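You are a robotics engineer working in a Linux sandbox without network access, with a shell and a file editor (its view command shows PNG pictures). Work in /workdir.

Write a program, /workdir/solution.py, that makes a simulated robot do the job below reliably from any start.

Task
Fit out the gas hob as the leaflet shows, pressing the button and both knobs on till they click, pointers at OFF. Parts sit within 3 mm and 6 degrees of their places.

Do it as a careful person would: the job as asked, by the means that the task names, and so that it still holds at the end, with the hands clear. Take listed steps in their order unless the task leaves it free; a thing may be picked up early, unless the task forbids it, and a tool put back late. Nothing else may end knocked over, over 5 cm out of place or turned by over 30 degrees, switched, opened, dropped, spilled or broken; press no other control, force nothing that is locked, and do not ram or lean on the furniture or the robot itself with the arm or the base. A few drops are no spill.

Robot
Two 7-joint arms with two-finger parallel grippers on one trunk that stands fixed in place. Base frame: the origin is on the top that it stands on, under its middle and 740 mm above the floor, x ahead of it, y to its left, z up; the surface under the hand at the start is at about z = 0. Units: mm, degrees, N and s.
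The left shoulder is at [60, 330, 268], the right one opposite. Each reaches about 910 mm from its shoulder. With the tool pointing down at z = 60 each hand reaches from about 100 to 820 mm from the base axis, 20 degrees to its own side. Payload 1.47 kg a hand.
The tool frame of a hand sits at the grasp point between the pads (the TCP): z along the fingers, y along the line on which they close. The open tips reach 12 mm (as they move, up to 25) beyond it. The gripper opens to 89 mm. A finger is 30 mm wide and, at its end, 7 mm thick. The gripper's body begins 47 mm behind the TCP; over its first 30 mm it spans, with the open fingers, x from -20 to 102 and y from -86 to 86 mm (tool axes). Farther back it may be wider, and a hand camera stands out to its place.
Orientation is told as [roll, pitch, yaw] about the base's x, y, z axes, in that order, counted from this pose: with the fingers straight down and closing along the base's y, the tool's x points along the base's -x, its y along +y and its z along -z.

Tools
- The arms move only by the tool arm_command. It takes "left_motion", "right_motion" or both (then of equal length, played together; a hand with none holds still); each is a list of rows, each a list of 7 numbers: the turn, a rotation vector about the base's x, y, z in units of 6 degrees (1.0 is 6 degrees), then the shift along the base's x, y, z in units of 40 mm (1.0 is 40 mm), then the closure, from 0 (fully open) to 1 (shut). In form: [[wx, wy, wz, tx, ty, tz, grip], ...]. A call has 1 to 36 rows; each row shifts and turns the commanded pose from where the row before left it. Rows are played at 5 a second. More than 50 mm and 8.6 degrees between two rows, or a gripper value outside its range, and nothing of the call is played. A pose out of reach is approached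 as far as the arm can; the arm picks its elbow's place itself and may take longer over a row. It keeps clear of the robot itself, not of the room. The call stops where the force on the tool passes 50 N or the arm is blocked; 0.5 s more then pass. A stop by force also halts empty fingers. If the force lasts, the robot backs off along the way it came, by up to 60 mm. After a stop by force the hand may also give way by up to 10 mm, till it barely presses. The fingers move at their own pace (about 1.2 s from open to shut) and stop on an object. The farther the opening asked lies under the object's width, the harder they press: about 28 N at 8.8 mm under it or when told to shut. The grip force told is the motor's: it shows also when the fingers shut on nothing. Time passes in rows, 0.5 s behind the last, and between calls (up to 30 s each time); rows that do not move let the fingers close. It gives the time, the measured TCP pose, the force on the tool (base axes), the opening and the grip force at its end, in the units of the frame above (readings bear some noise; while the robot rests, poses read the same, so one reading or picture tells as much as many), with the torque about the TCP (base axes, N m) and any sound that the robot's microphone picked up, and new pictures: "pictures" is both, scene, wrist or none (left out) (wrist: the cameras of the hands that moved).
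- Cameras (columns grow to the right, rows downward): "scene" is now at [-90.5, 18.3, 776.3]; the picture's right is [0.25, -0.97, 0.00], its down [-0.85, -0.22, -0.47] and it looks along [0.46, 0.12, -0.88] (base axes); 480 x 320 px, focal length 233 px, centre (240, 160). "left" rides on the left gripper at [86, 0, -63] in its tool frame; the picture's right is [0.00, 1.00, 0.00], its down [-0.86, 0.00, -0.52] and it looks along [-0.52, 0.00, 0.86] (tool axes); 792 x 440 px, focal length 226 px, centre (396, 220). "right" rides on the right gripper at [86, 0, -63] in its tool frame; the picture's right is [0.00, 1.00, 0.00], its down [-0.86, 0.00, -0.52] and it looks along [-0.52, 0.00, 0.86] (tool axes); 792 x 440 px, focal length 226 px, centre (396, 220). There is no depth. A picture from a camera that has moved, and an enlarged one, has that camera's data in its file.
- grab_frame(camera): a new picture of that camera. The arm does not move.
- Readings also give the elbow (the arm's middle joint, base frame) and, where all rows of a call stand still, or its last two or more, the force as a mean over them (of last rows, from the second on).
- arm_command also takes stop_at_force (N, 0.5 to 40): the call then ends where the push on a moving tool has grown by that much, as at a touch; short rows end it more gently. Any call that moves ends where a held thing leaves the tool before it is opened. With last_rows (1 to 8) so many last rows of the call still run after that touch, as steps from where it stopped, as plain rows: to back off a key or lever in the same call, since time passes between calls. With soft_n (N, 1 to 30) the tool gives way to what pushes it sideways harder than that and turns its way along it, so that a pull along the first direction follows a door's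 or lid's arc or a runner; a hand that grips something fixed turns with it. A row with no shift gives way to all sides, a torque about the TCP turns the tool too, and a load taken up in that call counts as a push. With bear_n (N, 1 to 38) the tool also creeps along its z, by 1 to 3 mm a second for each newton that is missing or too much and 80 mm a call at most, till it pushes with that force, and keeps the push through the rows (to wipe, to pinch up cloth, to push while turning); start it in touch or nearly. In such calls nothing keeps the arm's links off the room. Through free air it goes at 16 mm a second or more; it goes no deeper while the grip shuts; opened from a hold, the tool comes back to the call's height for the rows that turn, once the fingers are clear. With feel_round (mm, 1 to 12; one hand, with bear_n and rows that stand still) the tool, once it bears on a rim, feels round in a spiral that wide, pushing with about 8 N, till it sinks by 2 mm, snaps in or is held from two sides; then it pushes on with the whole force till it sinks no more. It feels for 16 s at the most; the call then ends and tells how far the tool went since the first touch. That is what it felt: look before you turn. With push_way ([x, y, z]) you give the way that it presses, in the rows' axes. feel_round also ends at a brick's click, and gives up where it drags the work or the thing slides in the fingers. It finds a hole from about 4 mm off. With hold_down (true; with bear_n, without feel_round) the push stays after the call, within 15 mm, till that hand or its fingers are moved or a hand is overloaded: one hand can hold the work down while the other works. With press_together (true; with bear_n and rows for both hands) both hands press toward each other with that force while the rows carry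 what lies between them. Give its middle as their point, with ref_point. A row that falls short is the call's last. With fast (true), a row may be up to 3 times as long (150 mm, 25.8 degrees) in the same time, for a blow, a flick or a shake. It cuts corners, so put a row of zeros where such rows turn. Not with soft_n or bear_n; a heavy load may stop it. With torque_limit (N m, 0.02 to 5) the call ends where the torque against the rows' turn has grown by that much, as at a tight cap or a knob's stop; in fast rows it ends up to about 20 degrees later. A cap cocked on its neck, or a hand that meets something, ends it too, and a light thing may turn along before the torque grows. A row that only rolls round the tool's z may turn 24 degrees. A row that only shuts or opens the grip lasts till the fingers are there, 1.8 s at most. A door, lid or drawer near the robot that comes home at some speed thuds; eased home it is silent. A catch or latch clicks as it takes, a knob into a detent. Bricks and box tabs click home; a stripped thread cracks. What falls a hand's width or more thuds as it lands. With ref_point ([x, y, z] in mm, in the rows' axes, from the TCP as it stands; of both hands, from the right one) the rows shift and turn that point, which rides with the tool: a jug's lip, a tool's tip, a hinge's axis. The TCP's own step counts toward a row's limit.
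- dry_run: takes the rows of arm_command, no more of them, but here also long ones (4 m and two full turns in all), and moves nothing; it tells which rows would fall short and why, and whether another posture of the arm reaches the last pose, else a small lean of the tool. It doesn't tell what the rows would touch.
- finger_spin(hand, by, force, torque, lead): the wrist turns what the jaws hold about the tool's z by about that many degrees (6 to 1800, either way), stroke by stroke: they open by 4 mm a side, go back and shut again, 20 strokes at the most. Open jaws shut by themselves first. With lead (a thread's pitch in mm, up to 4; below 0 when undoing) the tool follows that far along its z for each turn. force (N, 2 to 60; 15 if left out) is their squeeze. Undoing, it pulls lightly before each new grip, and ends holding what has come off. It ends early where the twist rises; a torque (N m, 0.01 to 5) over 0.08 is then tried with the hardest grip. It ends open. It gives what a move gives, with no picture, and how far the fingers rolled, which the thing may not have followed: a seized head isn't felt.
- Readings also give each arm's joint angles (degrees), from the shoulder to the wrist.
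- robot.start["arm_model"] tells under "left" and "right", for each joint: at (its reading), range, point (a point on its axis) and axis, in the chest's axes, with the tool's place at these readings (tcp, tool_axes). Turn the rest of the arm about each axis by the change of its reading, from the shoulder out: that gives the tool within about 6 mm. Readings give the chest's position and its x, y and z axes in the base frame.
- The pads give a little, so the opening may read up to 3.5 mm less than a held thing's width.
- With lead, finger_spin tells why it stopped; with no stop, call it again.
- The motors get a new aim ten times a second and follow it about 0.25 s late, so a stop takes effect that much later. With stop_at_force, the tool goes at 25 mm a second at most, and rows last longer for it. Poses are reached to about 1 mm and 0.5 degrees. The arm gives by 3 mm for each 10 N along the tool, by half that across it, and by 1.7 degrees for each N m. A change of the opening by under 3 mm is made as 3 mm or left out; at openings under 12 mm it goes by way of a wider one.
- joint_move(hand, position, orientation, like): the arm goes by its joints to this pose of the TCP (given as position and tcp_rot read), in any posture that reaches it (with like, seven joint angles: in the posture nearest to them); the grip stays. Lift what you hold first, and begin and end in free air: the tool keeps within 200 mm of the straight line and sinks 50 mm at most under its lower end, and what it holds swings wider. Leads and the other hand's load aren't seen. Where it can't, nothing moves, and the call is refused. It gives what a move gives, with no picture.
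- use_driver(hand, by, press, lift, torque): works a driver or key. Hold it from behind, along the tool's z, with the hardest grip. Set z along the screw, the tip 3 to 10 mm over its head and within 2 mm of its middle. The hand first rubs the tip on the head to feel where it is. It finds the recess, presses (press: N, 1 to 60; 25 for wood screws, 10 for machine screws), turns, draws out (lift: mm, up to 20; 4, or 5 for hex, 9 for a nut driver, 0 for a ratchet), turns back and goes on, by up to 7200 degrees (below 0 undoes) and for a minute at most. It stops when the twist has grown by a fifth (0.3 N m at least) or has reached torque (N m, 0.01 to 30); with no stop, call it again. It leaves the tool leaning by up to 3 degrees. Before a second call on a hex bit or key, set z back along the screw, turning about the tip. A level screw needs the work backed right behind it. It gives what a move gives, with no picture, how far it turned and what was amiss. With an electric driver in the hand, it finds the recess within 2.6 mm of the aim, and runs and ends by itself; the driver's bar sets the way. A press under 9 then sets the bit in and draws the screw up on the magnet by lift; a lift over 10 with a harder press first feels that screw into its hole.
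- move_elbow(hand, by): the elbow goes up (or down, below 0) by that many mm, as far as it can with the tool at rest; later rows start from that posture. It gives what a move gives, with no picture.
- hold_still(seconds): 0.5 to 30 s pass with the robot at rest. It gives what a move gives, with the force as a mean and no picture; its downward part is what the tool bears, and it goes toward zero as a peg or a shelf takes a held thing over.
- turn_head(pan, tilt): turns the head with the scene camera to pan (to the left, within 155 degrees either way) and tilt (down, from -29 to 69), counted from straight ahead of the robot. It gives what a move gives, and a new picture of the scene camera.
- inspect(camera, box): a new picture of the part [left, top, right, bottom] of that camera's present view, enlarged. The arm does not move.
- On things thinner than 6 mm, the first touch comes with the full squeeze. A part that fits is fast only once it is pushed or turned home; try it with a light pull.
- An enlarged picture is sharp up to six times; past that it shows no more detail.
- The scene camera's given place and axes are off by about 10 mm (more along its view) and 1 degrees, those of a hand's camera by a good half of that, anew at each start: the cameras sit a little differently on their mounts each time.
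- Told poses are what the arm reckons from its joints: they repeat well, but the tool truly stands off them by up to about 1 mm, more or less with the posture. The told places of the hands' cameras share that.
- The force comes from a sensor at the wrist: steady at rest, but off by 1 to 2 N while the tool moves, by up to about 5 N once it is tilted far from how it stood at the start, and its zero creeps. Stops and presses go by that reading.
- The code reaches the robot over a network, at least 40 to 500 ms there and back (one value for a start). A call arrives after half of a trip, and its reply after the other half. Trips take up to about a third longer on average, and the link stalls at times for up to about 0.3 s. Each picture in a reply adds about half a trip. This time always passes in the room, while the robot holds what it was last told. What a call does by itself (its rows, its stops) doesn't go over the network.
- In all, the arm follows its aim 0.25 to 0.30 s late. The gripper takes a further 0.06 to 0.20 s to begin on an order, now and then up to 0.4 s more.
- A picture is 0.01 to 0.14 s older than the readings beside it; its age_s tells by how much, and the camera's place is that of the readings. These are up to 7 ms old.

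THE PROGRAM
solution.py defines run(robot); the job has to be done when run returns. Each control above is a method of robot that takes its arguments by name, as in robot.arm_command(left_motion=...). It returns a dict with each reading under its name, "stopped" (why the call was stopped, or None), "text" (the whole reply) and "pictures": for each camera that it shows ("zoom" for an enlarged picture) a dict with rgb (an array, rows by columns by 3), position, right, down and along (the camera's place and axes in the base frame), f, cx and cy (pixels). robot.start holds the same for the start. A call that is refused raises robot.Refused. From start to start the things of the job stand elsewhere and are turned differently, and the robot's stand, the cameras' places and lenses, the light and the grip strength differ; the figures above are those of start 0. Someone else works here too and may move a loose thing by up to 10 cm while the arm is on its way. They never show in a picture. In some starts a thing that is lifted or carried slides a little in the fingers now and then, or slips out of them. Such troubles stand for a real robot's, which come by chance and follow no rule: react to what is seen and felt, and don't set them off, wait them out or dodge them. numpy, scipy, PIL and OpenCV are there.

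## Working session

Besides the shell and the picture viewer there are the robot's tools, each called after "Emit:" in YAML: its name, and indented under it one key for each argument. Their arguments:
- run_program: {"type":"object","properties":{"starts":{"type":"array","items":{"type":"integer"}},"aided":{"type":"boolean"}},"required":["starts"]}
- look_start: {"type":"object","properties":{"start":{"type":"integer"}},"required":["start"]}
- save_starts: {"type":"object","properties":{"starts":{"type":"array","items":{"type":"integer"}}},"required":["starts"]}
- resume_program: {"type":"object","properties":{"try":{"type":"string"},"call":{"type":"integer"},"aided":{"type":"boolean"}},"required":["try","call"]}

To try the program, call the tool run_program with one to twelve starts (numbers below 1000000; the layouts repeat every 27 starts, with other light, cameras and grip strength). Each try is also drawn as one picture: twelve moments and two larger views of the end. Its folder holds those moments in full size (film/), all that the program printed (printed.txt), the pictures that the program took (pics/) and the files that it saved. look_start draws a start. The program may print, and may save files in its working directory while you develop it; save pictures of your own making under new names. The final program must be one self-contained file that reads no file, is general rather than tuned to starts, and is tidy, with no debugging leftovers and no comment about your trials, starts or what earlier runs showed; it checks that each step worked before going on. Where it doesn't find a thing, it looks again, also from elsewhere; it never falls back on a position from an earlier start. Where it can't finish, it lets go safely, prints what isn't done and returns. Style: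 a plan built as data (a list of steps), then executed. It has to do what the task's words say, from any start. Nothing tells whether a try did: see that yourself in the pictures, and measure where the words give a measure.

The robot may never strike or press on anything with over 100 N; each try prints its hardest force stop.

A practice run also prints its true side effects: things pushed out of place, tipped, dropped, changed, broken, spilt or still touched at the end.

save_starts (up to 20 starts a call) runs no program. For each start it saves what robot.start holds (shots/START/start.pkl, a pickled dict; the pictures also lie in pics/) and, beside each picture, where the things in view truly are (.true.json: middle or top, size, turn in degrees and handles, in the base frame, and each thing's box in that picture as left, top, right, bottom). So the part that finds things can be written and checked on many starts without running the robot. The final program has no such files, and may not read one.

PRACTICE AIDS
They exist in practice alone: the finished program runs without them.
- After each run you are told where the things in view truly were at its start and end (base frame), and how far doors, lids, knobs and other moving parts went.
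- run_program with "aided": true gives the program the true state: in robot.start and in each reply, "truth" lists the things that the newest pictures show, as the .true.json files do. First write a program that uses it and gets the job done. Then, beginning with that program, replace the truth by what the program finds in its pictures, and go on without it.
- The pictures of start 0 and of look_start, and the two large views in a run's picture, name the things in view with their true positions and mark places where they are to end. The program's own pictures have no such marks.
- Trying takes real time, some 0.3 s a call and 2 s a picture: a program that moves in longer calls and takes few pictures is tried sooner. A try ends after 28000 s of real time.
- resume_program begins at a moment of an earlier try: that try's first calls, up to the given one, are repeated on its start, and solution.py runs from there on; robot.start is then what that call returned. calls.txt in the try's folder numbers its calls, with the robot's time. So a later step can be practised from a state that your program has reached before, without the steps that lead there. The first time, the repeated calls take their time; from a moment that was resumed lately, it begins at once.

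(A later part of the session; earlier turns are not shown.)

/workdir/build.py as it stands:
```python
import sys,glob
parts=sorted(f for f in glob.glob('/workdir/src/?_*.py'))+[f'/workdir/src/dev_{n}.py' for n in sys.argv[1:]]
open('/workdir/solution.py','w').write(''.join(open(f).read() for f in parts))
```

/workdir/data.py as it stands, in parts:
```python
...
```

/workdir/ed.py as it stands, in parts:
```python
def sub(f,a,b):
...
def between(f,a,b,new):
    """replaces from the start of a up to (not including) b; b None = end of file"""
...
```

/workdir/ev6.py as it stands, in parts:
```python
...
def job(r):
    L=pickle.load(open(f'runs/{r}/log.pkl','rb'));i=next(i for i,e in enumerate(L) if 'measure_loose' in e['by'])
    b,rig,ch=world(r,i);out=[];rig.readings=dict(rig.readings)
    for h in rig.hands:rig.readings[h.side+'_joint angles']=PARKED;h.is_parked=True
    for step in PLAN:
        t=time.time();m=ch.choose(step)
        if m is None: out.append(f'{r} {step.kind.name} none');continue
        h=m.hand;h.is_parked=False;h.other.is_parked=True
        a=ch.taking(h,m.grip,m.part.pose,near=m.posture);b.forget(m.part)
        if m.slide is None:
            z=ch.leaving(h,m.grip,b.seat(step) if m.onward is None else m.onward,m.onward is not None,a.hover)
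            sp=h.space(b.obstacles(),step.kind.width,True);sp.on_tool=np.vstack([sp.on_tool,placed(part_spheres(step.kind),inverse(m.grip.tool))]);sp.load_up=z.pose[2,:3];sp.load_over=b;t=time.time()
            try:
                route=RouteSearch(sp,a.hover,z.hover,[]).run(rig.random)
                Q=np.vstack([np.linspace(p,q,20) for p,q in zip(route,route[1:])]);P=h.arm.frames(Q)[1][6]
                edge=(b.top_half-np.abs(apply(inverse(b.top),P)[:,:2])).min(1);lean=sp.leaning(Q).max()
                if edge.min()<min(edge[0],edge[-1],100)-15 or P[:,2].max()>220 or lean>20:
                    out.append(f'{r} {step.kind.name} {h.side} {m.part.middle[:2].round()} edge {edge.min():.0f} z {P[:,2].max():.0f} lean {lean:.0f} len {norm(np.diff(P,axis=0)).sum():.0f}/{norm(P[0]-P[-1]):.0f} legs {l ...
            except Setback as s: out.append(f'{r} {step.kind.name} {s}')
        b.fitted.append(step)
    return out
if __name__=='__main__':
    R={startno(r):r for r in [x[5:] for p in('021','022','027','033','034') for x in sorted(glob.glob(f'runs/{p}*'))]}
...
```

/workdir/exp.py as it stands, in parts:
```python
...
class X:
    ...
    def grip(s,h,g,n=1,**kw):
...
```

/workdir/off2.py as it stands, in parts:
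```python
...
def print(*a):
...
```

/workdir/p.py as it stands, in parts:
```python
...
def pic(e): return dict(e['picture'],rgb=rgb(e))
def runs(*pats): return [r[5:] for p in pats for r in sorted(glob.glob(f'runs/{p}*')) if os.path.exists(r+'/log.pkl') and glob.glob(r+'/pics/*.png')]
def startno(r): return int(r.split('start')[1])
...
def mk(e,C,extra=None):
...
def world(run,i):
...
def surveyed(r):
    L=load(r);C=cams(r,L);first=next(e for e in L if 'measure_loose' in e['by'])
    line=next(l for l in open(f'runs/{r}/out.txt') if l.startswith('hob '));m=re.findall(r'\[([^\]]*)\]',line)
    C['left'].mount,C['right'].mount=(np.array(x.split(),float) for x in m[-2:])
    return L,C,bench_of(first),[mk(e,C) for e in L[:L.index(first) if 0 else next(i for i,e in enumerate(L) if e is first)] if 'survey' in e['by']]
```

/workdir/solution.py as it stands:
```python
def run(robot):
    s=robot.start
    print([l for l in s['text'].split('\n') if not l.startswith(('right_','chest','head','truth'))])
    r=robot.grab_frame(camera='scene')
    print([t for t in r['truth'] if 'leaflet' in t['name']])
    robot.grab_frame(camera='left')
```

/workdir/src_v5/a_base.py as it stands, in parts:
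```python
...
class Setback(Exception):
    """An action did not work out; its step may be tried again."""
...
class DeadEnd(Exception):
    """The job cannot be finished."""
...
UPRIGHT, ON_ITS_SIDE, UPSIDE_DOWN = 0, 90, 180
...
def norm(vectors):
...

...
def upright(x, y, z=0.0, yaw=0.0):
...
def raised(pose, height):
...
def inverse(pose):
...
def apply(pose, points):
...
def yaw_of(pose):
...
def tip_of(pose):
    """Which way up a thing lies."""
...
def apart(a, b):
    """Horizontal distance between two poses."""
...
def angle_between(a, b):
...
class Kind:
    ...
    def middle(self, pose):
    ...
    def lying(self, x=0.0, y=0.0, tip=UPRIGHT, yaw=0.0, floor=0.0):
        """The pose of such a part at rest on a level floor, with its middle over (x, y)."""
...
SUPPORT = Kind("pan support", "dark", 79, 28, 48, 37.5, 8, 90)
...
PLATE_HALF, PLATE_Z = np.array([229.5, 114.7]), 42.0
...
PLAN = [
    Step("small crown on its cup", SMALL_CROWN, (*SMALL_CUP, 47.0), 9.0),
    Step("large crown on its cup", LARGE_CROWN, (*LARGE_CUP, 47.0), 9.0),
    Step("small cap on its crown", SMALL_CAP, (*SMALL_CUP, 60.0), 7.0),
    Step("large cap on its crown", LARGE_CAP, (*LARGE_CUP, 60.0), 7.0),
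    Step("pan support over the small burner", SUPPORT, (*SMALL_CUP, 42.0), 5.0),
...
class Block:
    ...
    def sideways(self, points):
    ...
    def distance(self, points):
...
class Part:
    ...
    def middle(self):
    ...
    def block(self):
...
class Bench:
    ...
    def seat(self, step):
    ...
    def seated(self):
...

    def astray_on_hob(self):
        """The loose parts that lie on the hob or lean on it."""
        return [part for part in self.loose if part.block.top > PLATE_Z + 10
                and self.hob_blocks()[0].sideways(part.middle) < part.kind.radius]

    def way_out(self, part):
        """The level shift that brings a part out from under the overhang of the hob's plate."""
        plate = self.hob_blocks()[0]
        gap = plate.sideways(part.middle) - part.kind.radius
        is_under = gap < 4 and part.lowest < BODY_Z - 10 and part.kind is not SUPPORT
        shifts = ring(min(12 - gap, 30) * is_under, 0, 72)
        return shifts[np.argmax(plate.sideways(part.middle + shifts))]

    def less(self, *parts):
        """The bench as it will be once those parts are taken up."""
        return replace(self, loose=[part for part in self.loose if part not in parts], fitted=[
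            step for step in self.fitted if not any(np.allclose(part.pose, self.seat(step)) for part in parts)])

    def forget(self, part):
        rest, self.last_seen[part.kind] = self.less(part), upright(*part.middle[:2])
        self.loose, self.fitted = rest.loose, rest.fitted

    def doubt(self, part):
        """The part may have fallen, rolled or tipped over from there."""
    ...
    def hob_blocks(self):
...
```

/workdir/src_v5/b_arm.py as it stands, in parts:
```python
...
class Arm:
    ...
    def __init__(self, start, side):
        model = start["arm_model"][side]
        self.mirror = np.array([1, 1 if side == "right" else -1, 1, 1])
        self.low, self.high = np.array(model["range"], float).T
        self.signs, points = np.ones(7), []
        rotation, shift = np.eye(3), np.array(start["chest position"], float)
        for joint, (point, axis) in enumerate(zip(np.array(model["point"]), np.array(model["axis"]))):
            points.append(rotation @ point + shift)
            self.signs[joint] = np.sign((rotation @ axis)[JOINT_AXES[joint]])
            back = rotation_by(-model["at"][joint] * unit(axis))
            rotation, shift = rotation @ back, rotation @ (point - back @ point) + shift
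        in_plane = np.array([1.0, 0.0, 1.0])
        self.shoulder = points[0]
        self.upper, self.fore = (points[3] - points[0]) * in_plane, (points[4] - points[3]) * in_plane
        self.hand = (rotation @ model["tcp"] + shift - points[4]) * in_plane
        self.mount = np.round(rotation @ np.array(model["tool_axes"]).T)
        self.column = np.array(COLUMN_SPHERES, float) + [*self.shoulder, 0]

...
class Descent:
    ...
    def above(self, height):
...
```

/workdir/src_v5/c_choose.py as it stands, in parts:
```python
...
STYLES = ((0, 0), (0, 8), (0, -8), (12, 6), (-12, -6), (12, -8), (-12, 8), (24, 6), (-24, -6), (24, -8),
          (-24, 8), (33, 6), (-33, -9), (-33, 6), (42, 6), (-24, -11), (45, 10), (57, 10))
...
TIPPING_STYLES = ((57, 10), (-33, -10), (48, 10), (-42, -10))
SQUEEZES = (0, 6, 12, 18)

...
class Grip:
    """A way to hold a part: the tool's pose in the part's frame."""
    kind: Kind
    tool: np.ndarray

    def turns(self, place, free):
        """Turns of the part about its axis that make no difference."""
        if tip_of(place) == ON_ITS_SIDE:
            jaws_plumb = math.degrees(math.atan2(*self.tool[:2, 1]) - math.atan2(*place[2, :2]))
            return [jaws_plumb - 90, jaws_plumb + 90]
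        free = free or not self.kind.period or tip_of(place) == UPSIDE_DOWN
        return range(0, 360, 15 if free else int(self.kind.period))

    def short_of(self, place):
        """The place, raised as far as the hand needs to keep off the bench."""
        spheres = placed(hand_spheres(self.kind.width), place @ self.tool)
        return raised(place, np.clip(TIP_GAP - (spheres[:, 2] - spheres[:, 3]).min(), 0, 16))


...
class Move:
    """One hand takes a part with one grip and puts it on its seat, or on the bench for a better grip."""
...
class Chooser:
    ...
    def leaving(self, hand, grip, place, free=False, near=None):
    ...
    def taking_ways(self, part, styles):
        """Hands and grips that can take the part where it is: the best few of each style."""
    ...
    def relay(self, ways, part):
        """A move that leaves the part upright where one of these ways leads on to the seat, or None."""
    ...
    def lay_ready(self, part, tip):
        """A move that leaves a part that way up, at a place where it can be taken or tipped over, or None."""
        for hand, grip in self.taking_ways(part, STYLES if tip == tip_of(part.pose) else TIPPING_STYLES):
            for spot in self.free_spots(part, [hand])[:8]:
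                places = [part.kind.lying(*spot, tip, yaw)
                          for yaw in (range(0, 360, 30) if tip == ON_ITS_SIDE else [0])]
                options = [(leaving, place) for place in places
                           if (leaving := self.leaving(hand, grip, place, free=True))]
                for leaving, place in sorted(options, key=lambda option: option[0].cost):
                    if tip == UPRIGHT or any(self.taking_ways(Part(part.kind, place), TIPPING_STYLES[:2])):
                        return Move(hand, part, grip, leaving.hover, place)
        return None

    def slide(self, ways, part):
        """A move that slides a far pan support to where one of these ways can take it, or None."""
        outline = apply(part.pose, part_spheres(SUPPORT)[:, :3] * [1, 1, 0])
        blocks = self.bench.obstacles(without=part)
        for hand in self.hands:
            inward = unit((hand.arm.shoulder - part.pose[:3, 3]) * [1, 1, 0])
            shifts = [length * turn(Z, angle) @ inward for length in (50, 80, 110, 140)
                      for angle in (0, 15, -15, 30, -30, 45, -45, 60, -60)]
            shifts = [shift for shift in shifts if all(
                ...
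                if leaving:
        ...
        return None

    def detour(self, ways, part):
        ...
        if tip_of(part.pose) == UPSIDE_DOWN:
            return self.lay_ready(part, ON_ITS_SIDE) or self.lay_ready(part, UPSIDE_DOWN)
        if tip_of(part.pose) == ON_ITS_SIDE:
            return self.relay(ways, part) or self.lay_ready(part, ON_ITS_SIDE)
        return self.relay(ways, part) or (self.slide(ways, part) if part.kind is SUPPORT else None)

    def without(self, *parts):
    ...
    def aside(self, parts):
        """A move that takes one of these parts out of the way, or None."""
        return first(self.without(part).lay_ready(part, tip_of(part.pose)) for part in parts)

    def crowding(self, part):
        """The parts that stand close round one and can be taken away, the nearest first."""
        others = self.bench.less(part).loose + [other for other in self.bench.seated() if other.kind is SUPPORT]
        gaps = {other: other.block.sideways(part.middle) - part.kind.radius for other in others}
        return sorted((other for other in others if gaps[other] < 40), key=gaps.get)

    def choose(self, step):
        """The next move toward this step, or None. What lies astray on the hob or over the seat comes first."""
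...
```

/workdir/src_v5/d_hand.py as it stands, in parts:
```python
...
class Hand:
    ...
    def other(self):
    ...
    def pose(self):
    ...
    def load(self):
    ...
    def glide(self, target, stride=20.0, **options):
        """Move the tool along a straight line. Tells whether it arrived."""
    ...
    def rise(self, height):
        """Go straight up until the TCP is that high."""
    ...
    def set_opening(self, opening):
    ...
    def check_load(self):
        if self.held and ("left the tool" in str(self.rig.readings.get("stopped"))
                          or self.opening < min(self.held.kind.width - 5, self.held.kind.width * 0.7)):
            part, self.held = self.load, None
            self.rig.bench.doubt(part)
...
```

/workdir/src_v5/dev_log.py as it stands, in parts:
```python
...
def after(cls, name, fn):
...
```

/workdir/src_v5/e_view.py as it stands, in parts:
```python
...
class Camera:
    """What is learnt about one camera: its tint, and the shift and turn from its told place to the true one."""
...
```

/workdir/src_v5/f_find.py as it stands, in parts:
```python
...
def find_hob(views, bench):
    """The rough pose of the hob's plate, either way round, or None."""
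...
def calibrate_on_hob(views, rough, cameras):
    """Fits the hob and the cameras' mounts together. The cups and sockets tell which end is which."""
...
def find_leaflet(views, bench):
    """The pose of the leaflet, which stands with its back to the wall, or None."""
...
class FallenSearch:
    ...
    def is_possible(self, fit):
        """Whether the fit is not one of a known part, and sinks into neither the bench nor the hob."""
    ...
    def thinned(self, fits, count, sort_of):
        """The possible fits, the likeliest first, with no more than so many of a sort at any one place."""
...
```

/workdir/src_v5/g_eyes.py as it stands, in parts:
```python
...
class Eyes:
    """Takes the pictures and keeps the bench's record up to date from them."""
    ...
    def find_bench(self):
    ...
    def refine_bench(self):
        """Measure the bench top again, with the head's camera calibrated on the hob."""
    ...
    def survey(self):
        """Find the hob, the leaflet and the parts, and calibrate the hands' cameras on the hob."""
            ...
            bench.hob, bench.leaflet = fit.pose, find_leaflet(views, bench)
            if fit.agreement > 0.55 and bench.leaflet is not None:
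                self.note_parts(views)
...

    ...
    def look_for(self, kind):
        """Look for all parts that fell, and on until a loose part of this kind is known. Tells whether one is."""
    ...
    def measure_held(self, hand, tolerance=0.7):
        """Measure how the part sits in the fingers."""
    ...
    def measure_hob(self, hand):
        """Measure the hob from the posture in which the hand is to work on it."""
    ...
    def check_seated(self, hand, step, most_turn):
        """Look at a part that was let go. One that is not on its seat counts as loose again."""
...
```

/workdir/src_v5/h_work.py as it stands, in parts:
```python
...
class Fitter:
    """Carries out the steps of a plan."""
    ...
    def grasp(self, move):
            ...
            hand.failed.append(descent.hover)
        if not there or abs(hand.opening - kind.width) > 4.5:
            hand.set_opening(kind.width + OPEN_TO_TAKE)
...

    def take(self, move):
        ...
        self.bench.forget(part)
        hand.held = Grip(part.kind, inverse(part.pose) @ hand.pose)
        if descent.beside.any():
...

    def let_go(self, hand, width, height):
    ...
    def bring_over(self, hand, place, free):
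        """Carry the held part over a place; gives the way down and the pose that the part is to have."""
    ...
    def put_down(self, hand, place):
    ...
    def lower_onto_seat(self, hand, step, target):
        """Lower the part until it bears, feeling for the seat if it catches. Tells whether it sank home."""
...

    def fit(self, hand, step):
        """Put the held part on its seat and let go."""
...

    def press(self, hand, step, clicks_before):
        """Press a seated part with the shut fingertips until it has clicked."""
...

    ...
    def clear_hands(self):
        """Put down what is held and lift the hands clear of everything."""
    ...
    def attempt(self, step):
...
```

```bash
cd /workdir && cat src/dev_tuck.py src/dev_flip.py; python3 - <<'EOF'
from ed import *
between('a_base.py','    def less(self, *parts):','    def forget(','''    def less(self, *parts):
        """The bench as it will be once those parts are taken up."""
        def stays(other):
            return not any(part.kind is other.kind and norm((part.middle - other.middle)[:2]) < 0.1 for part in parts)

        return replace(self, loose=list(filter(stays, self.loose)),
                       fitted=[step for step, part in zip(self.fitted, self.seated()) if stays(part)])

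''')
sub('c_choose.py','''    tool: np.ndarray

    def turns(''','''    tool: np.ndarray
    play: float = 0.0       # by how much the part may prove wider or narrower between the fingers

    def turns(''')
sub('c_choose.py','''    def slide(self, ways, part):''','''    def pinch(self, part):
        """A move that takes a part on its side from any quarter and lays it in the open, or None."""
        kind = part.kind
        stand_in = Part(kind, kind.lying(*part.middle[:2], UPSIDE_DOWN, floor=part.lowest))
        move = self.lay_ready(stand_in, UPSIDE_DOWN)
        return move and replace(move, grip=replace(move.grip, play=kind.width - kind.height))

    def slide(self, ways, part):''')
sub('c_choose.py',"return self.relay(ways, part) or self.lay_ready(part, ON_ITS_SIDE)\n","return self.relay(ways, part) or self.lay_ready(part, ON_ITS_SIDE) or self.pinch(part)\n")
sub('c_choose.py','''        others = self.bench.less(part).loose + [other for other in self.bench.seated() if other.kind is SUPPORT]
''','''        others = self.bench.less(part).loose
        if part in self.bench.astray_on_hob():
            others += [other for other in self.bench.seated() if other.kind is SUPPORT]
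''')
sub('d_hand.py','''        if self.held and ("left the tool" in str(self.rig.readings.get("stopped"))
                          or self.opening < min(self.held.kind.width - 5, self.held.kind.width * 0.7)):
''','''        grip = self.held
        if grip and ("left the tool" in str(self.rig.readings.get("stopped"))
                     or self.opening + grip.play < min(grip.kind.width - 5, grip.kind.width * 0.7)):
''')
sub('h_work.py',"abs(hand.opening - kind.width) > 4.5:","abs(hand.opening - kind.width) > 4.5 + move.grip.play:")
sub('h_work.py',"hand.held = Grip(part.kind, inverse(part.pose) @ hand.pose)","hand.held = replace(move.grip, tool=inverse(part.pose) @ hand.pose)")
between('h_work.py','    def fit(self, hand, step):','    def press(','''    def aim_at(self, hand, on_hob, descent):
        """The tool's pose for a place on the hob, or None if the part has slid too far for this way down."""
        self.eyes.measure_held(hand)
        target = self.bench.hob @ on_hob @ hand.held.tool
        return target if apart(target, descent.pose) < 8 and angle_between(target, descent.pose) < 3.5 else None

    def come_down(self, hand, step, on_hob, descent):
        """Bring the held part down onto its seat in two stages, measuring each time. Tells whether it is home."""
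        target = self.aim_at(hand, on_hob, descent)
        if target is None:
            return False
        if not hand.glide(raised(target, step.lead + 14), 12):
            hand.failed.append(descent.hover)
            return False
        self.eyes.measure_hob(hand)
        target = self.aim_at(hand, on_hob, descent)
        return target is not None and self.lower_onto_seat(hand, step, target)

    def fit(self, hand, step):
        """Put the held part on its seat and let go."""
        for _ in range(4):
            descent, place = self.bring_over(hand, self.bench.seat(step), free=False)
            if self.come_down(hand, step, inverse(self.bench.hob) @ place, descent):
                self.bench.fitted.append(step)
                self.let_go(hand, step.kind.width, descent.top)
                return self.eyes.check_seated(hand, step, POINTER_AIM)
            hand.rise(descent.top)
        raise Setback(f"the {step.kind.name} does not go onto its seat")

''')
EOF
ls -d runs/*start18 runs/*start45
```

```text
# ======== harness: put each round part against the hob's body before it is fitted
def work_through(self, plan):
    self.eyes.find_bench(); self.eyes.survey(); self.eyes.refine_bench(); bench = self.bench
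    random = np.random.default_rng(int(bench.hob[0, 3]))
    for index, step in enumerate(plan):
        kind = step.kind; TAG[0] = 'upset ' + kind.name
        if kind is not SUPPORT and index not in (1, 7):
          try:
            self.eyes.look_for(kind); part = next(p for p in bench.loose if p.kind is kind); ch = self.chooser.without(part)
            tip = ON_ITS_SIDE if index > 5 and random.random() < .5 else UPRIGHT
            def places():
                for _ in range(25):
                    s = random.choice([-1, 1]); r = kind.radius + 1
                    xy, yaw = ((random.uniform(-200, 200), s * (BODY_HALF[1] + r)), 0) if random.random() < .7 else ((s * (BODY_HALF[0] + r), random.uniform(-90, 90)), 90)
                    yield kind.lying(*apply(bench.hob, [*xy, 0])[:2], tip, yaw_of(bench.hob) + yaw + random.choice([90, 270]) + random.uniform(-25, 25))
            got = next(((h, g, p) for h, g in ch.taking_ways(part, TIPPING_STYLES if tip else [(33, 6), (-33, -9), (24, 6)]) for p in places() if ch.leaving(h, g, p, free=True)), None)
            print('== upset', kind.name, tip, got and apply(inverse(bench.hob), kind.middle(got[2])).round(), 'call', self.rig.n)
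            if got:
                hand, grip, place = got
                self.take(Move(hand, part, grip, None))
                d, place = self.bring_over(hand, place, True)
                hand.glide(d.above(1), 5, stop_at_force=5); hand.glide(raised(d.pose, 1), 5, stop_at_force=5)
                load = hand.load; hand.held = None; hand.set_opening(kind.width + 10); hand.glide(d.above(1), 5); bench.doubt(load); self.clear_hands()
          except Setback as s:
            print('SETBACK', s); self.clear_hands()
        LIMIT[0] = self.rig.n + 260
        for _ in range(20):
            todo = first(s for s in plan[:index + 1] if s not in bench.fitted)
            if todo: self.attempt(todo)
        LIMIT[0] = 1e9
Fitter.work_through = work_through
LIMIT = [1e9]
def limited(s, r, *a):
    if s.rig.n > LIMIT[0]: LIMIT[0] = 1e9; raise DeadEnd('HARNESS LIMIT')
after(Eyes, 'view', limited)


# ======== harness: upset each part once before it is fitted
def work_through(self, plan):
    self.eyes.find_bench(); self.eyes.survey(); self.eyes.refine_bench(); bench = self.bench
    random = np.random.default_rng(int(bench.hob[0, 3]))
    for index, step in enumerate(plan):
        kind = step.kind; TAG[0] = 'upset ' + kind.name
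        how = 'hob' if kind is SUPPORT else random.choice(['side', 'hob', 'toss', 'toss'] if index < 4 else ['hob', 'hob', 'toss'])
        print('== upset', kind.name, how, 'call', self.rig.n); print('UPSET', kind.name, how)
        try:
            self.eyes.look_for(kind); part = next(p for p in bench.loose if p.kind is kind)
            move = how != 'hob' and replace(self.chooser, bench=bench.less(part)).lay_ready(part, ON_ITS_SIDE) or self.chooser.choose(step)
            self.take(move); hand = move.hand
            if how == 'side' and move.onward is not None: self.put_down(hand, move.onward)
            else:
                for _ in range(40):
                    spot = apply(bench.hob, [random.uniform(-170, 100), random.uniform(-80, 80), 110 + 5 * (index > 5)]) if how == 'hob' else np.r_[self.chooser.free_spots(part, [hand])[0], 45]
                    if how == 'hob' and kind is SUPPORT: spot = bench.seat(step)[:3, 3] + [*random.uniform(-45, 45, 2), 70]
                    pose = kind.lying(*spot[:2], 0 if how == 'hob' else random.uniform(125, 150), random.uniform(0, 360), spot[2] + 15 * (how != 'hob'))
                    goal = next((q for a in range(0, 360, 30) for q in [hand.posture_for(pose @ upright(0, 0, 0, a) @ hand.held.tool, 8)] if q is not None), None)
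                    if goal is not None and hand.try_travel(goal): break
                else: raise Setback('no place to drop it')
                load = hand.load; hand.held = None; hand.set_opening(kind.width + 20); bench.doubt(load); self.clear_hands()
        except Setback as s:
            print('SETBACK', s); self.clear_hands()
        LIMIT[0] = self.rig.n + 260
        for _ in range(20):
            todo = first(s for s in plan[:index + 1] if s not in bench.fitted)
            if todo: self.attempt(todo)
        LIMIT[0] = 1e9
Fitter.work_through = work_through
LIMIT = [1e9]
def limited(s, r, *a):
    if s.rig.n > LIMIT[0]: LIMIT[0] = 1e9; raise DeadEnd('HARNESS LIMIT')
after(Eyes, 'wide', limited)
runs/027_start18ls: cannot access 'runs/*start45': No such file or directory
```

```bash
cd /workdir && cat > ev7.py <<'EOF'
from p import *
from multiprocessing import Pool
def job(r):
    L=pickle.load(open(f'runs/{r}/log.pkl','rb'));i=next(i for i,e in enumerate(L) if 'measure_loose' in e['by'])
    b,rig,ch=world(r,i);out=[];rig.readings=dict(rig.readings);rnd=np.random.default_rng(startno(r))
    for h in rig.hands:rig.readings[h.side+'_joint angles']=PARKED;h.is_parked=True
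    for k in range(3):
        n=rnd.choice([7,8]);step=PLAN[n];kind=step.kind;b.fitted=PLAN[:n]
        yaw=rnd.uniform(0,360);s=rnd.choice([-1,1]);long=rnd.random()<.7
        a=math.radians(yaw-90*long);ext=abs(math.cos(a))*kind.height/2+abs(math.sin(a))*kind.radius+.5
        xy=(rnd.uniform(-200,200),s*(BODY_HALF[1]+ext)) if long else (s*(BODY_HALF[0]+ext),rnd.uniform(-90,90))
        if startno(r)==18 and k==0: n=7;step=PLAN[7];kind=KNOB;b.fitted=PLAN[:7];xy=(-29.5,120.2);yaw=50
        p=Part(kind,b.hob@kind.lying(*xy,ON_ITS_SIDE,yaw),True);b.loose=[p]
        t=time.time();m=ch.choose(step)
        out.append(f'{r} {kind.name} {np.round(xy)} {yaw:.0f} at {p.middle[:2].round()} -> '+('NONE' if m is None else f'{m.hand.side} play {m.grip.play} sq {ch.squeeze}')+f' {time.time()-t:.0f}s')
    return out
if __name__=='__main__':
    R={startno(r)%27:r for r in [x[5:] for p in('021','022','027','033') for x in sorted(glob.glob(f'runs/{p}*'))]}
    with Pool(2) as P_:
        for o in P_.imap(job,[R[k] for k in sorted(R) if k%2==0]):
            for l in o:print(re.sub(' +',' ',l),flush=True)
EOF
timeout 570 python3 ev7.py
```

```text
021_start0 spark button [-193. 110.] 97 at [414. 401.] -> NONE 17s
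021_start0 knob [ 92. 122.] 329 at [429. 116.] -> right play 12 sq 0 4s
021_start0 spark button [228. -90.] 337 at [219. -23.] -> left play 4 sq 0 4s
022_start2 spark button [-228. -73.] 107 at [202. 358.] -> left play 4 sq 0 5s
022_start2 knob [-178. 115.] 262 at [395. 332.] -> NONE 18s
022_start2 spark button [-140. -114.] 237 at [173. 266.] -> NONE 18s
021_start4 spark button [225. -75.] 184 at [186. 277.] -> NONE 16s
021_start4 knob [236. -59.] 136 at [192. 257.] -> right play 12 sq 0 4s
021_start4 spark button [227. -4.] 196 at [240. 231.] -> NONE 16s
033_start6 knob [-50. 120.] 124 at [638. 249.] -> left play 12 sq 0 4s
033_start6 knob [-68. 121.] 228 at [652. 260.] -> left play 12 sq 0 4s
033_start6 spark button [140. 114.] 44 at [487. 133.] -> left play 4 sq 0 4s
022_start8 spark button [ 115. -112.] 355 at [195. 201.] -> right play 4 sq 6 9s
022_start8 spark button [-51. 114.] 141 at [420. 369.] -> NONE 18s
022_start8 knob [ -97. -120.] 172 at [185. 413.] -> NONE 18s
022_start10 spark button [228. -63.] 75 at [231. 161.] -> left play 4 sq 0 5s
022_start10 spark button [137. 114.] 49 at [398. 271.] -> NONE 18s
022_start10 knob [-231. -29.] 344 at [215. 621.] -> left play 12 sq 0 4s
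022_start12 spark button [-128. -114.] 341 at [233. 445.] -> left play 4 sq 0 5s
022_start12 spark button [-154. -110.] 83 at [240. 470.] -> NONE 18s
022_start12 knob [ 17. 121.] 309 at [444. 268.] -> NONE 18s
022_start14 knob [237. 65.] 130 at [380. 23.] -> right play 12 sq 0 4s
022_start14 knob [232. 39.] 197 at [354. 25.] -> left play 12 sq 0 5s
022_start14 spark button [-228. -79.] 206 at [195. 472.] -> left play 4 sq 0 5s
027_start16 spark button [-61. 114.] 155 at [604. 210.] -> NONE 17s
027_start16 knob [229. 64.] 8 at [351. 59.] -> right play 12 sq 0 5s
027_start16 spark button [ 78. -112.] 289 at [351. 291.] -> left play 4 sq 0 5s
027_start18 knob [-30. 120.] 50 at [452. 291.] -> left play 12 sq 0 4s
027_start18 spark button [ 31. 114.] 203 at [441. 231.] -> left play 4 sq 0 4s
027_start18 spark button [ 94. -114.] 44 at [209. 185.] -> right play 4 sq 0 4s
027_start20 spark button [ 9. -113.] 166 at [220. 276.] -> NONE 18s
027_start20 knob [ 195. -122.] 26 at [181. 94.] -> right play 12 sq 0 4s
027_start20 spark button [-92. 113.] 162 at [460. 338.] -> NONE 17s
033_start22 spark button [ 61. -112.] 72 at [206. 158.] -> right play 4 sq 0 4s
033_start22 knob [-228. 61.] 356 at [345. 465.] -> left play 12 sq 0 4s
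033_start22 knob [-180. -121.] 200 at [170. 396.] -> NONE 17s
033_start24 knob [ 3. -122.] 146 at [373. 311.] -> left play 12 sq 0 4s
033_start24 knob [233. -74.] 205 at [261. 103.] -> left play 12 sq 0 4s
033_start24 spark button [229. -16.] 295 at [309. 69.] -> left play 4 sq 0 4s
033_start26 spark button [ 85. -110.] 84 at [425. 527.] -> NONE 14s
033_start26 spark button [-132. 113.] 197 at [373. 220.] -> right play 4 sq 0 4s
033_start26 spark button [-63. 113.] 63 at [333. 276.] -> right play 4 sq 0 4s
```

```bash
cd /workdir && python3 - <<'EOF'
from ed import *
sub('c_choose.py','''SQUEEZES =''','''# These hold with the pads' very edge, for a part that lies where no other grip gets at it.
EDGE_STYLES = tuple(itertools.product((24, -24, 18, -18, 12, -12, 6, -6, 0), (12, -12)))
SQUEEZES =''')
sub('c_choose.py','''        for hand, grip in self.taking_ways(part, STYLES if tip == tip_of(part.pose) else TIPPING_STYLES):
''','''        for hand, grip in self.taking_ways(part, STYLES + EDGE_STYLES if tip == tip_of(part.pose) else TIPPING_STYLES):
''')
EOF
timeout 575 python3 ev7.py | grep -v 'sq 0'
```

```text
022_start2 spark button [-140. -114.] 237 at [173. 266.] -> NONE 26s
021_start4 spark button [225. -75.] 184 at [186. 277.] -> NONE 24s
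022_start8 spark button [ 115. -112.] 355 at [195. 201.] -> right play 4 sq 6 12s
022_start8 spark button [-51. 114.] 141 at [420. 369.] -> NONE 26s
022_start8 knob [ -97. -120.] 172 at [185. 413.] -> NONE 26s
022_start10 spark button [137. 114.] 49 at [398. 271.] -> NONE 26s
022_start12 spark button [-154. -110.] 83 at [240. 470.] -> NONE 26s
022_start12 knob [ 17. 121.] 309 at [444. 268.] -> NONE 26s
027_start16 spark button [-61. 114.] 155 at [604. 210.] -> NONE 25s
027_start20 spark button [ 9. -113.] 166 at [220. 276.] -> NONE 26s
033_start22 knob [-180. -121.] 200 at [170. 396.] -> NONE 25s
033_start26 spark button [ 85. -110.] 84 at [425. 527.] -> NONE 21s
```

```bash
cd /workdir && python3 - <<'EOF'
from ed import *
between('c_choose.py','    def pinch(self, part):','    def slide(','''    def into_the_open(self, part):
        """A move that lays a part ready as it lies, or None. One on its side may be pinched from any quarter."""
        kind, move = part.kind, self.lay_ready(part, tip_of(part.pose))
        if move or tip_of(part.pose) != ON_ITS_SIDE:
            return move
        stand_in = Part(kind, kind.lying(*part.middle[:2], UPSIDE_DOWN, floor=part.lowest))
        move = self.lay_ready(stand_in, UPSIDE_DOWN)
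        return move and replace(move, grip=replace(move.grip, play=kind.width - kind.height))

''')
sub('c_choose.py',"self.lay_ready(part, ON_ITS_SIDE) or self.pinch(part)\n","self.into_the_open(part)\n")
sub('c_choose.py',"or self.lay_ready(part, UPSIDE_DOWN)\n","or self.into_the_open(part)\n")
sub('c_choose.py',"self.without(part).lay_ready(part, tip_of(part.pose)) for","self.without(part).into_the_open(part) for")
between('a_base.py','    def astray_on_hob(self):','    def way_out(','''    def astray_on_hob(self):
        """The loose parts that lie on the hob, lean on it or are tucked under its plate."""
        return [part for part in self.loose if self.hob_blocks()[0].sideways(part.middle) < part.kind.radius
                and (part.kind is not SUPPORT or part.block.top > PLATE_Z + 10)]

''')
s=open('ev7.py').read()
s=s.replace("t=time.time();m=ch.choose(step)\n","t=time.time();m=ch.choose(step);off=0\n        while m and m.part.kind is SUPPORT and off<3:\n            b.forget(m.part);b.loose.append(Part(SUPPORT,m.onward));off+=1;m=ch.choose(next(s for s in PLAN if s not in b.fitted))\n").replace("f' {time.time()-t:.0f}s'","f' off {off} {time.time()-t:.0f}s'")
s=s.replace("p=Part(kind,b.hob@","if (startno(r),k) not in ((2,2),(4,0),(8,1),(8,2),(10,1),(12,1),(12,2),(16,0),(20,0),(22,2),(26,0),(18,0)):continue\n        p=Part(kind,b.hob@")
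open('ev7.py','w').write(s)
EOF
timeout 575 python3 ev7.py
```

```text
022_start2 spark button [-140. -114.] 237 at [173. 266.] -> NONE off 1 43s
021_start4 spark button [225. -75.] 184 at [186. 277.] -> NONE off 0 24s
022_start8 spark button [-51. 114.] 141 at [420. 369.] -> NONE off 2 60s
022_start8 knob [ -97. -120.] 172 at [185. 413.] -> NONE off 1 43s
022_start10 spark button [137. 114.] 49 at [398. 271.] -> NONE off 1 44s
022_start12 spark button [-154. -110.] 83 at [240. 470.] -> NONE off 1 43s
022_start12 knob [ 17. 121.] 309 at [444. 268.] -> left play 12 sq 0 off 1 30s
027_start16 spark button [-61. 114.] 155 at [604. 210.] -> NONE off 2 59s
027_start18 knob [-30. 120.] 50 at [452. 291.] -> left play 12 sq 0 off 0 4s
027_start20 spark button [ 9. -113.] 166 at [220. 276.] -> NONE off 1 42s
033_start22 knob [-180. -121.] 200 at [170. 396.] -> NONE off 1 42s
033_start26 spark button [ 85. -110.] 84 at [425. 527.] -> NONE off 1 38s
```

```bash
cd /workdir && awk '{printf "%s:%s ", $1,substr($4,1,1)} NR%30==0{print ""}' runs/038_start72/calls.txt | sed -n 8,12p; cat > src/dev_res.py <<'EOF'


# ======== harness: resume with the first steps done
_survey = Eyes.refine_bench
def refine(self):
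    _survey(self); b = self.bench
    b.fitted = PLAN[:7]; b.loose = [p for p in b.loose if p.kind is BUTTON]
    b.doubt(Part(KNOB, upright(430, 300)))
Eyes.refine_bench = refine
_run2 = run
def run(robot):
    s = robot.start
    s['pictures'] = {k: robot.grab_frame(camera=k)['pictures'][k] for k in ('scene', 'left', 'right')}
    if 'arm_model' not in s: s['arm_model'] = ARM_MODEL
    _run2(robot)
EOF
python3 - <<'EOF'
import pickle
s=pickle.load(open('/workdir/shots/0/start.pkl','rb'))
open('/workdir/src/dev_res.py','a').write('ARM_MODEL = '+repr(s['arm_model'])+'\n')
EOF
python3 build.py log res
```

```text
211:a 212:a 213:a 214:a 215:a 216:i 217:a 218:j 219:j 220:g 221:a 222:a 223:g 224:a 225:a 226:a 227:i 228:a 229:i 230:j 231:j 232:i 233:a 234:g 235:i 236:a 237:a 238:a 239:a 240:a 
241:i 242:a 243:j 244:j 245:g 246:a 247:a 248:g 249:a 250:a 251:a 252:i 253:a 254:i 255:j 256:i 257:a 258:g 259:i 260:a 261:a 262:a 263:a 264:a 265:i 266:a 267:a 268:a 269:a 270:a 
271:a 272:i 273:a 274:j 275:j 276:j 277:g 278:a 279:a 280:g 281:a 282:a 283:a 284:i 285:a 286:i 287:j 288:j 289:j 290:a 291:j 292:j 293:i 294:j 295:i 296:j 297:i 298:j 299:i 300:j 
301:i 302:j 303:i 304:a 305:j 306:j 307:j 308:j 309:j 310:j 311:j 312:j 313:j 314:j 315:a 316:a 317:a 318:a 319:a 320:i 321:a 322:i 323:j 324:a 325:a 326:a 327:a 328:j 329:g 330:a 
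331:a 332:g 333:a 334:a 335:a 336:i 337:a 338:i 339:j 340:i 341:a 342:g 343:i 344:a 345:a 346:a 347:a 348:a 349:i 350:a 351:j 352:a 353:a 354:a 355:a 356:a 357:i 358:a 359:i 360:j 
```

Emit:
resume_program:
  try: "038_start72"
  call: 303

```text
start 72: the program ran to its end; ended at 956 s after 230 calls; force stops 0; side effects: none; picture: runs/042_start72/film.png
truly, at the start (base frame, mm): gas hob middle [330.0, 271.0, 33.0], turned -94.0 degrees; large burner crown middle [506.0, 355.0, 10.0], turned 96.0 degrees; pan support middle [410.0, 643.0, 24.0], turned 84.0 degrees; small burner crown middle [117.0, 194.0, 10.0], turned 20.0 degrees; small burner cap middle [204.0, -84.0, 8.0], turned 47.0 degrees; pan support middle [506.0, -97.0, 24.0], turned 11.0 degrees; hob knob middle [160.0, 1.0, 12.0], turned -129.0 degrees; spark button middle [368.0, -157.0, 9.0], turned -122.0 degrees; gas hob leaflet middle [678.0, 285.0, 133.0], turned -95.0 degrees
truly, at the end (base frame, mm): gas hob middle [330.0, 271.0, 33.0], turned -94.0 degrees; large burner cap middle [341.0, 406.0, 68.0], turned -53.0 degrees; pan support middle [327.0, 229.0, 66.0], turned -4.0 degrees; small burner cap middle [328.0, 229.0, 68.0], turned 103.0 degrees; pan support middle [340.0, 406.0, 66.0], turned 176.0 degrees; hob knob middle [388.0, 83.0, 56.0], turned -93.0 degrees
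```

```bash
cd /workdir && grep -v 'on seat True' runs/042_start72/out.txt | cut -c1-220 | head -70
```

```text
the hob and its leaflet are not in sight
Not done: small crown on its cup; large crown on its cup; small cap on its crown; large cap on its crown; pan support over the small burner; pan support over the large burner; rear knob, pointer at OFF; front knob, point
real s 485 cpu 103
```

```bash
cd /workdir && ls runs/042_start72/pics | grep png | head -8; cat > t.py <<'EOF'
from p import *
r='042_start72'
L=pickle.load(open(f'runs/{r}/log.pkl','rb'));F=sorted(glob.glob(f'runs/{r}/pics/*.png'),key=lambda f:int(f.split('/')[-1].split('_')[0]))
print(len(L),len(F))
C={f.split('_')[-1][:-4]:Camera(dict(rgb=cv2.imread(f)[...,::-1])) for f in F[:3]}
print({k:c.balance for k,c in C.items()})
C0={k:Camera(dict(rgb=cv2.imread(f'runs/038_start72/pics/000_{k}.png')[...,::-1])) for k in C}
print({k:c.balance for k,c in C0.items()})
for e,f in zip(L,F[3:]):e['file']=f
for CC in (C,C0):
    E=[e for e in L if 'survey' in e['by']];print([e['by'][1] for e in E][:20])
    b=Bench(*E[0]['top']);print(b.top[:2,3],b.top_half);V=[mk(e,CC) for e in E[:14]]
    b.hob=find_hob(V[:6],b);print(b.hob)
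    if b.hob is None: continue
    print(find_leaflet(V[:6],b))
    f=calibrate_on_hob(V,b.hob,[CC['left'],CC['right']]);print(f.pose[:2,3],yaw_of(f.pose),f.agreement,CC['left'].mount)
EOF
python3 t.py
```

```text
346_zoom.png
347_scene.png
348_left.png
349_right.png
350_scene.png
351_scene.png
352_scene.png
361_left.png
66 70
{'zoom': array([1.  , 0.98, 1.  ], dtype=float32), 'scene': array([1.  , 0.99, 1.  ], dtype=float32), 'left': array([1.  , 0.98, 1.  ], dtype=float32)}[ WARN:0@0.346] global loadsave.cpp:275 findDecoder imread_('runs/038_start72/pics/000_zoom.png'): can't open/read file: check file path/integrity
Traceback (most recent call last):
  File "/workdir/t.py", line 7, in <module>
    C0={k:Camera(dict(rgb=cv2.imread(f'runs/038_start72/pics/000_{k}.png')[...,::-1])) for k in C}
                          ~~~~~~~~~~~~~~~~~~~~~~~~~~~~~~~~~~~~~~~~~~~~~~~~^^^^^^^^^^
TypeError: 'NoneType' object is not subscriptable
```

```bash
cd /workdir && sed -i "s/^print(len(L),len(F))/F=F[1:]/" t.py && python3 t.py
```

```text
{'scene': array([1.  , 0.99, 1.  ], dtype=float32), 'left': array([1.  , 0.98, 1.  ], dtype=float32), 'right': array([1.  , 1.16, 1.  ], dtype=float32)}
{'scene': array([1.  , 0.99, 1.  ], dtype=float32), 'left': array([1.  , 0.98, 1.  ], dtype=float32), 'right': array([1.  , 0.98, 1.  ], dtype=float32)}
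['spin', 'spin', 'spin', 'spin', 'spin', 'hob_views', 'hob_views', 'hob_views', 'hob_views', 'hob_views', 'hob_views', 'hob_views', 'hob_views', 'spin', 'spin', 'spin', 'spin', 'spin', 'spin', 'hob_views']
[365.26 254.4 ] [786.29 417.22]
None
['spin', 'spin', 'spin', 'spin', 'spin', 'hob_views', 'hob_views', 'hob_views', 'hob_views', 'hob_views', 'hob_views', 'hob_views', 'hob_views', 'spin', 'spin', 'spin', 'spin', 'spin', 'spin', 'hob_views']
[365.26 254.4 ] [786.29 417.22]
[[  0.1   -0.99   0.   328.59]
 [  0.99   0.1    0.   272.97]
 [  0.     0.     1.     0.  ]
 [  0.     0.     0.     1.  ]]
[[  0.09  -1.     0.   686.93]
 [  1.     0.09   0.   284.68]
 [  0.     0.     1.     0.  ]
 [  0.     0.     0.     1.  ]]
[329.76 270.85] -94.28315703331398 0.6186296025359668 [-1.01 -2.52  2.47 -0.44 -0.17  0.35]
```

```bash
cd /workdir && python3 - <<'EOF'
from ed import *
sub('g_eyes.py',"if fit.agreement > 0.55 and","if fit.agreement > (0.45 if bench.fitted else 0.55) and")
sub('dev_res.py',"_run2 = run\n","after(Camera, '__init__', lambda s, r, p: setattr(s, 'balance', np.array([1, .98, 1], np.float32)))\n_run2 = run\n")
EOF
python3 build.py log res
```

```text
(no output)
```

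Emit:
resume_program:
  try: "038_start72"
  call: 303

```text
start 72: the program ran to its end; ended at 828 s after 129 calls; force stops 0; side effects: none; picture: runs/043_start72/film.png
truly, at the start (base frame, mm): gas hob middle [330.0, 271.0, 33.0], turned -94.0 degrees; large burner crown middle [506.0, 355.0, 10.0], turned 96.0 degrees; pan support middle [410.0, 643.0, 24.0], turned 84.0 degrees; small burner crown middle [117.0, 194.0, 10.0], turned 20.0 degrees; small burner cap middle [204.0, -84.0, 8.0], turned 47.0 degrees; pan support middle [506.0, -97.0, 24.0], turned 11.0 degrees; hob knob middle [160.0, 1.0, 12.0], turned -129.0 degrees; spark button middle [368.0, -157.0, 9.0], turned -122.0 degrees; gas hob leaflet middle [678.0, 285.0, 133.0], turned -95.0 degrees
truly, at the end (base frame, mm): gas hob middle [330.0, 271.0, 33.0], turned -94.0 degrees; large burner crown middle [341.0, 406.0, 57.0], turned 116.0 degrees; large burner cap middle [341.0, 406.0, 68.0], turned -53.0 degrees; pan support middle [327.0, 229.0, 66.0], turned -4.0 degrees; small burner crown middle [327.0, 229.0, 57.0], turned -35.0 degrees; small burner cap middle [328.0, 229.0, 68.0], turned 103.0 degrees; pan support middle [340.0, 406.0, 66.0], turned 176.0 degrees; hob knob middle [841.0, 949.0, 18.0], turned 60.0 degrees; hob knob middle [388.0, 83.0, 56.0], turned -93.0 degrees; spark button middle [368.0, -157.0, 9.0], turned -122.0 degrees; gas hob leaflet middle [678.0, 285.0, 133.0], turned -95.0 degrees
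```

```bash
cd /workdir && grep -v 'on seat True' runs/043_start72/out.txt | cut -c1-220 | head -70
```

```text
hob [329.6 271. ] -94.3 leaflet [682.3 284.4] parts 1 [-1.3 -2.5  2.3 -0.4 -0.1  0.3] [-1.6 -0.6 -3.6  0.   0.1 -0.4]
== front knob, pointer at OFF call 51 t 617.3 pic 16
   scout [430. 300.] pic 18 3 9s
   scout [474. 195.] pic 21 3 9s
   scout [488. 400.] pic 24 3 -> [619. 480.  18.] t90 0.45 8s
   close [619. 480.] pic 27 3 0s
   scout [270. 210.] pic 30 3 9s
   scout [284. 414.] pic 33 3 -> [260. 237.  60.] t90 0.54 9s
   close [260. 237.] pic 36 3 0s
   scout [679. 181.] pic 39 3 -> [610. 337.  18.] t90 0.66 5s
   close [610. 337.] pic 42 3 -> [612. 352.  18.] t100 0.74 0s
   NO MOVE
   scout [612. 352.] pic 45 3 -> [614. 351.  18.] t90 0.63 -> [614. 328.  18.] t90 0.46 6s
   close [614. 351.] pic 48 3 -> [612. 349.  18.] t81 0.74 0s
   NO MOVE
no knob is in sight and in reach
Not done: front knob, pointer at OFF; spark button
real s 536 cpu 198
```

```bash
cd /workdir && python3 - <<'EOF'
from ed import *
between('f_find.py','    def is_possible(self, fit):','    def thinned(','''    def is_possible(self, fit):
        """Whether the fit is not one of a known part, and sinks into nothing."""
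        corners, (_, body, leaflet) = apply(fit.pose, np.vstack(self.shape.solids)), self.blocks
        known = [part for part in self.bench.loose + self.bench.seated()
                 if (part.kind is SUPPORT) == (self.kind is SUPPORT)]
        solids = [leaflet] + [part.block for part in self.bench.seated() if part.kind is not SUPPORT]
        return (corners[:, 2].min() > -3 and body.distance(corners).min() > -1
                and all(norm(self.kind.middle(fit.pose) - part.middle) > 12 for part in known)
                and all(solid.distance(corners).min() > -6 for solid in solids))

''')
EOF
cat > src/dev_wedge.py <<'EOF'


# ======== harness: lay knobs and button on their side under the plate, at any angle
def work_through(self, plan):
    self.eyes.find_bench(); self.eyes.survey(); self.eyes.refine_bench(); bench = self.bench
    random = np.random.default_rng(int(bench.hob[0, 3]))
    for step in plan[6:]:
        kind = step.kind; TAG[0] = 'upset ' + kind.name
        try:
            self.eyes.look_for(kind); part = next(p for p in bench.loose if p.kind is kind)
            move = self.chooser.without(part).lay_ready(part, ON_ITS_SIDE)
            if not move: raise Setback('cannot tip it')
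            self.take(move); self.put_down(move.hand, move.onward); self.eyes.look_for(kind)
            part = next((p for p in bench.loose if p.kind is kind and tip_of(p.pose) == ON_ITS_SIDE), None)
            if not part: raise Setback('not on its side')
            ch = self.chooser.without(part); lump = Part(kind, kind.lying(*part.middle[:2], UPSIDE_DOWN))
            def places():
                for _ in range(25):
                    s = random.choice([-1, 1]); r = kind.radius + 3
                    xy = (random.uniform(-200, 200), s * (BODY_HALF[1] + r)) if random.random() < .7 else (s * (BODY_HALF[0] + r), random.uniform(-90, 90))
                    yield kind.lying(*apply(bench.hob, [*xy, 0])[:2], UPSIDE_DOWN)
            got = next(((h, g, p) for h, g in ch.taking_ways(lump, [(33, 6), (-33, -9), (24, 6)]) for p in places() if ch.leaving(h, g, p, free=True)), None)
            print('== upset', kind.name, got and apply(inverse(bench.hob), kind.middle(got[2])).round(), 'call', self.rig.n)
            if got:
                hand, grip, place = got
                self.take(Move(hand, lump, replace(grip, play=kind.width - kind.height), None))
                print('   pinched', hand.opening, 'axis to jaws', round(math.degrees(math.acos(abs(part.pose[:3, 2] @ hand.pose[:3, 1])))))
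                d, place = self.bring_over(hand, place, True)
                hand.glide(d.above(1), 5, stop_at_force=5); hand.glide(raised(d.pose, 1), 5, stop_at_force=5)
                load = hand.load; hand.held = None; hand.set_opening(kind.width + 10); hand.glide(d.above(1), 5); bench.doubt(load); self.clear_hands()
        except Setback as s:
            print('SETBACK', s); self.clear_hands()
        LIMIT[0] = self.rig.n + 260
        for _ in range(20):
            if step not in bench.fitted: self.attempt(step)
        LIMIT[0] = 1e9
Fitter.work_through = work_through
LIMIT = [1e9]
def limited(s, r, *a):
    if s.rig.n > LIMIT[0]: LIMIT[0] = 1e9; raise DeadEnd('HARNESS LIMIT')
after(Eyes, 'view', limited)
after(Fitter, 'grasp', lambda s, r, m: m.grip.play and print('   PINCH', m.hand.opening))
EOF
python3 build.py log wedge
```

```text
(no output)
```

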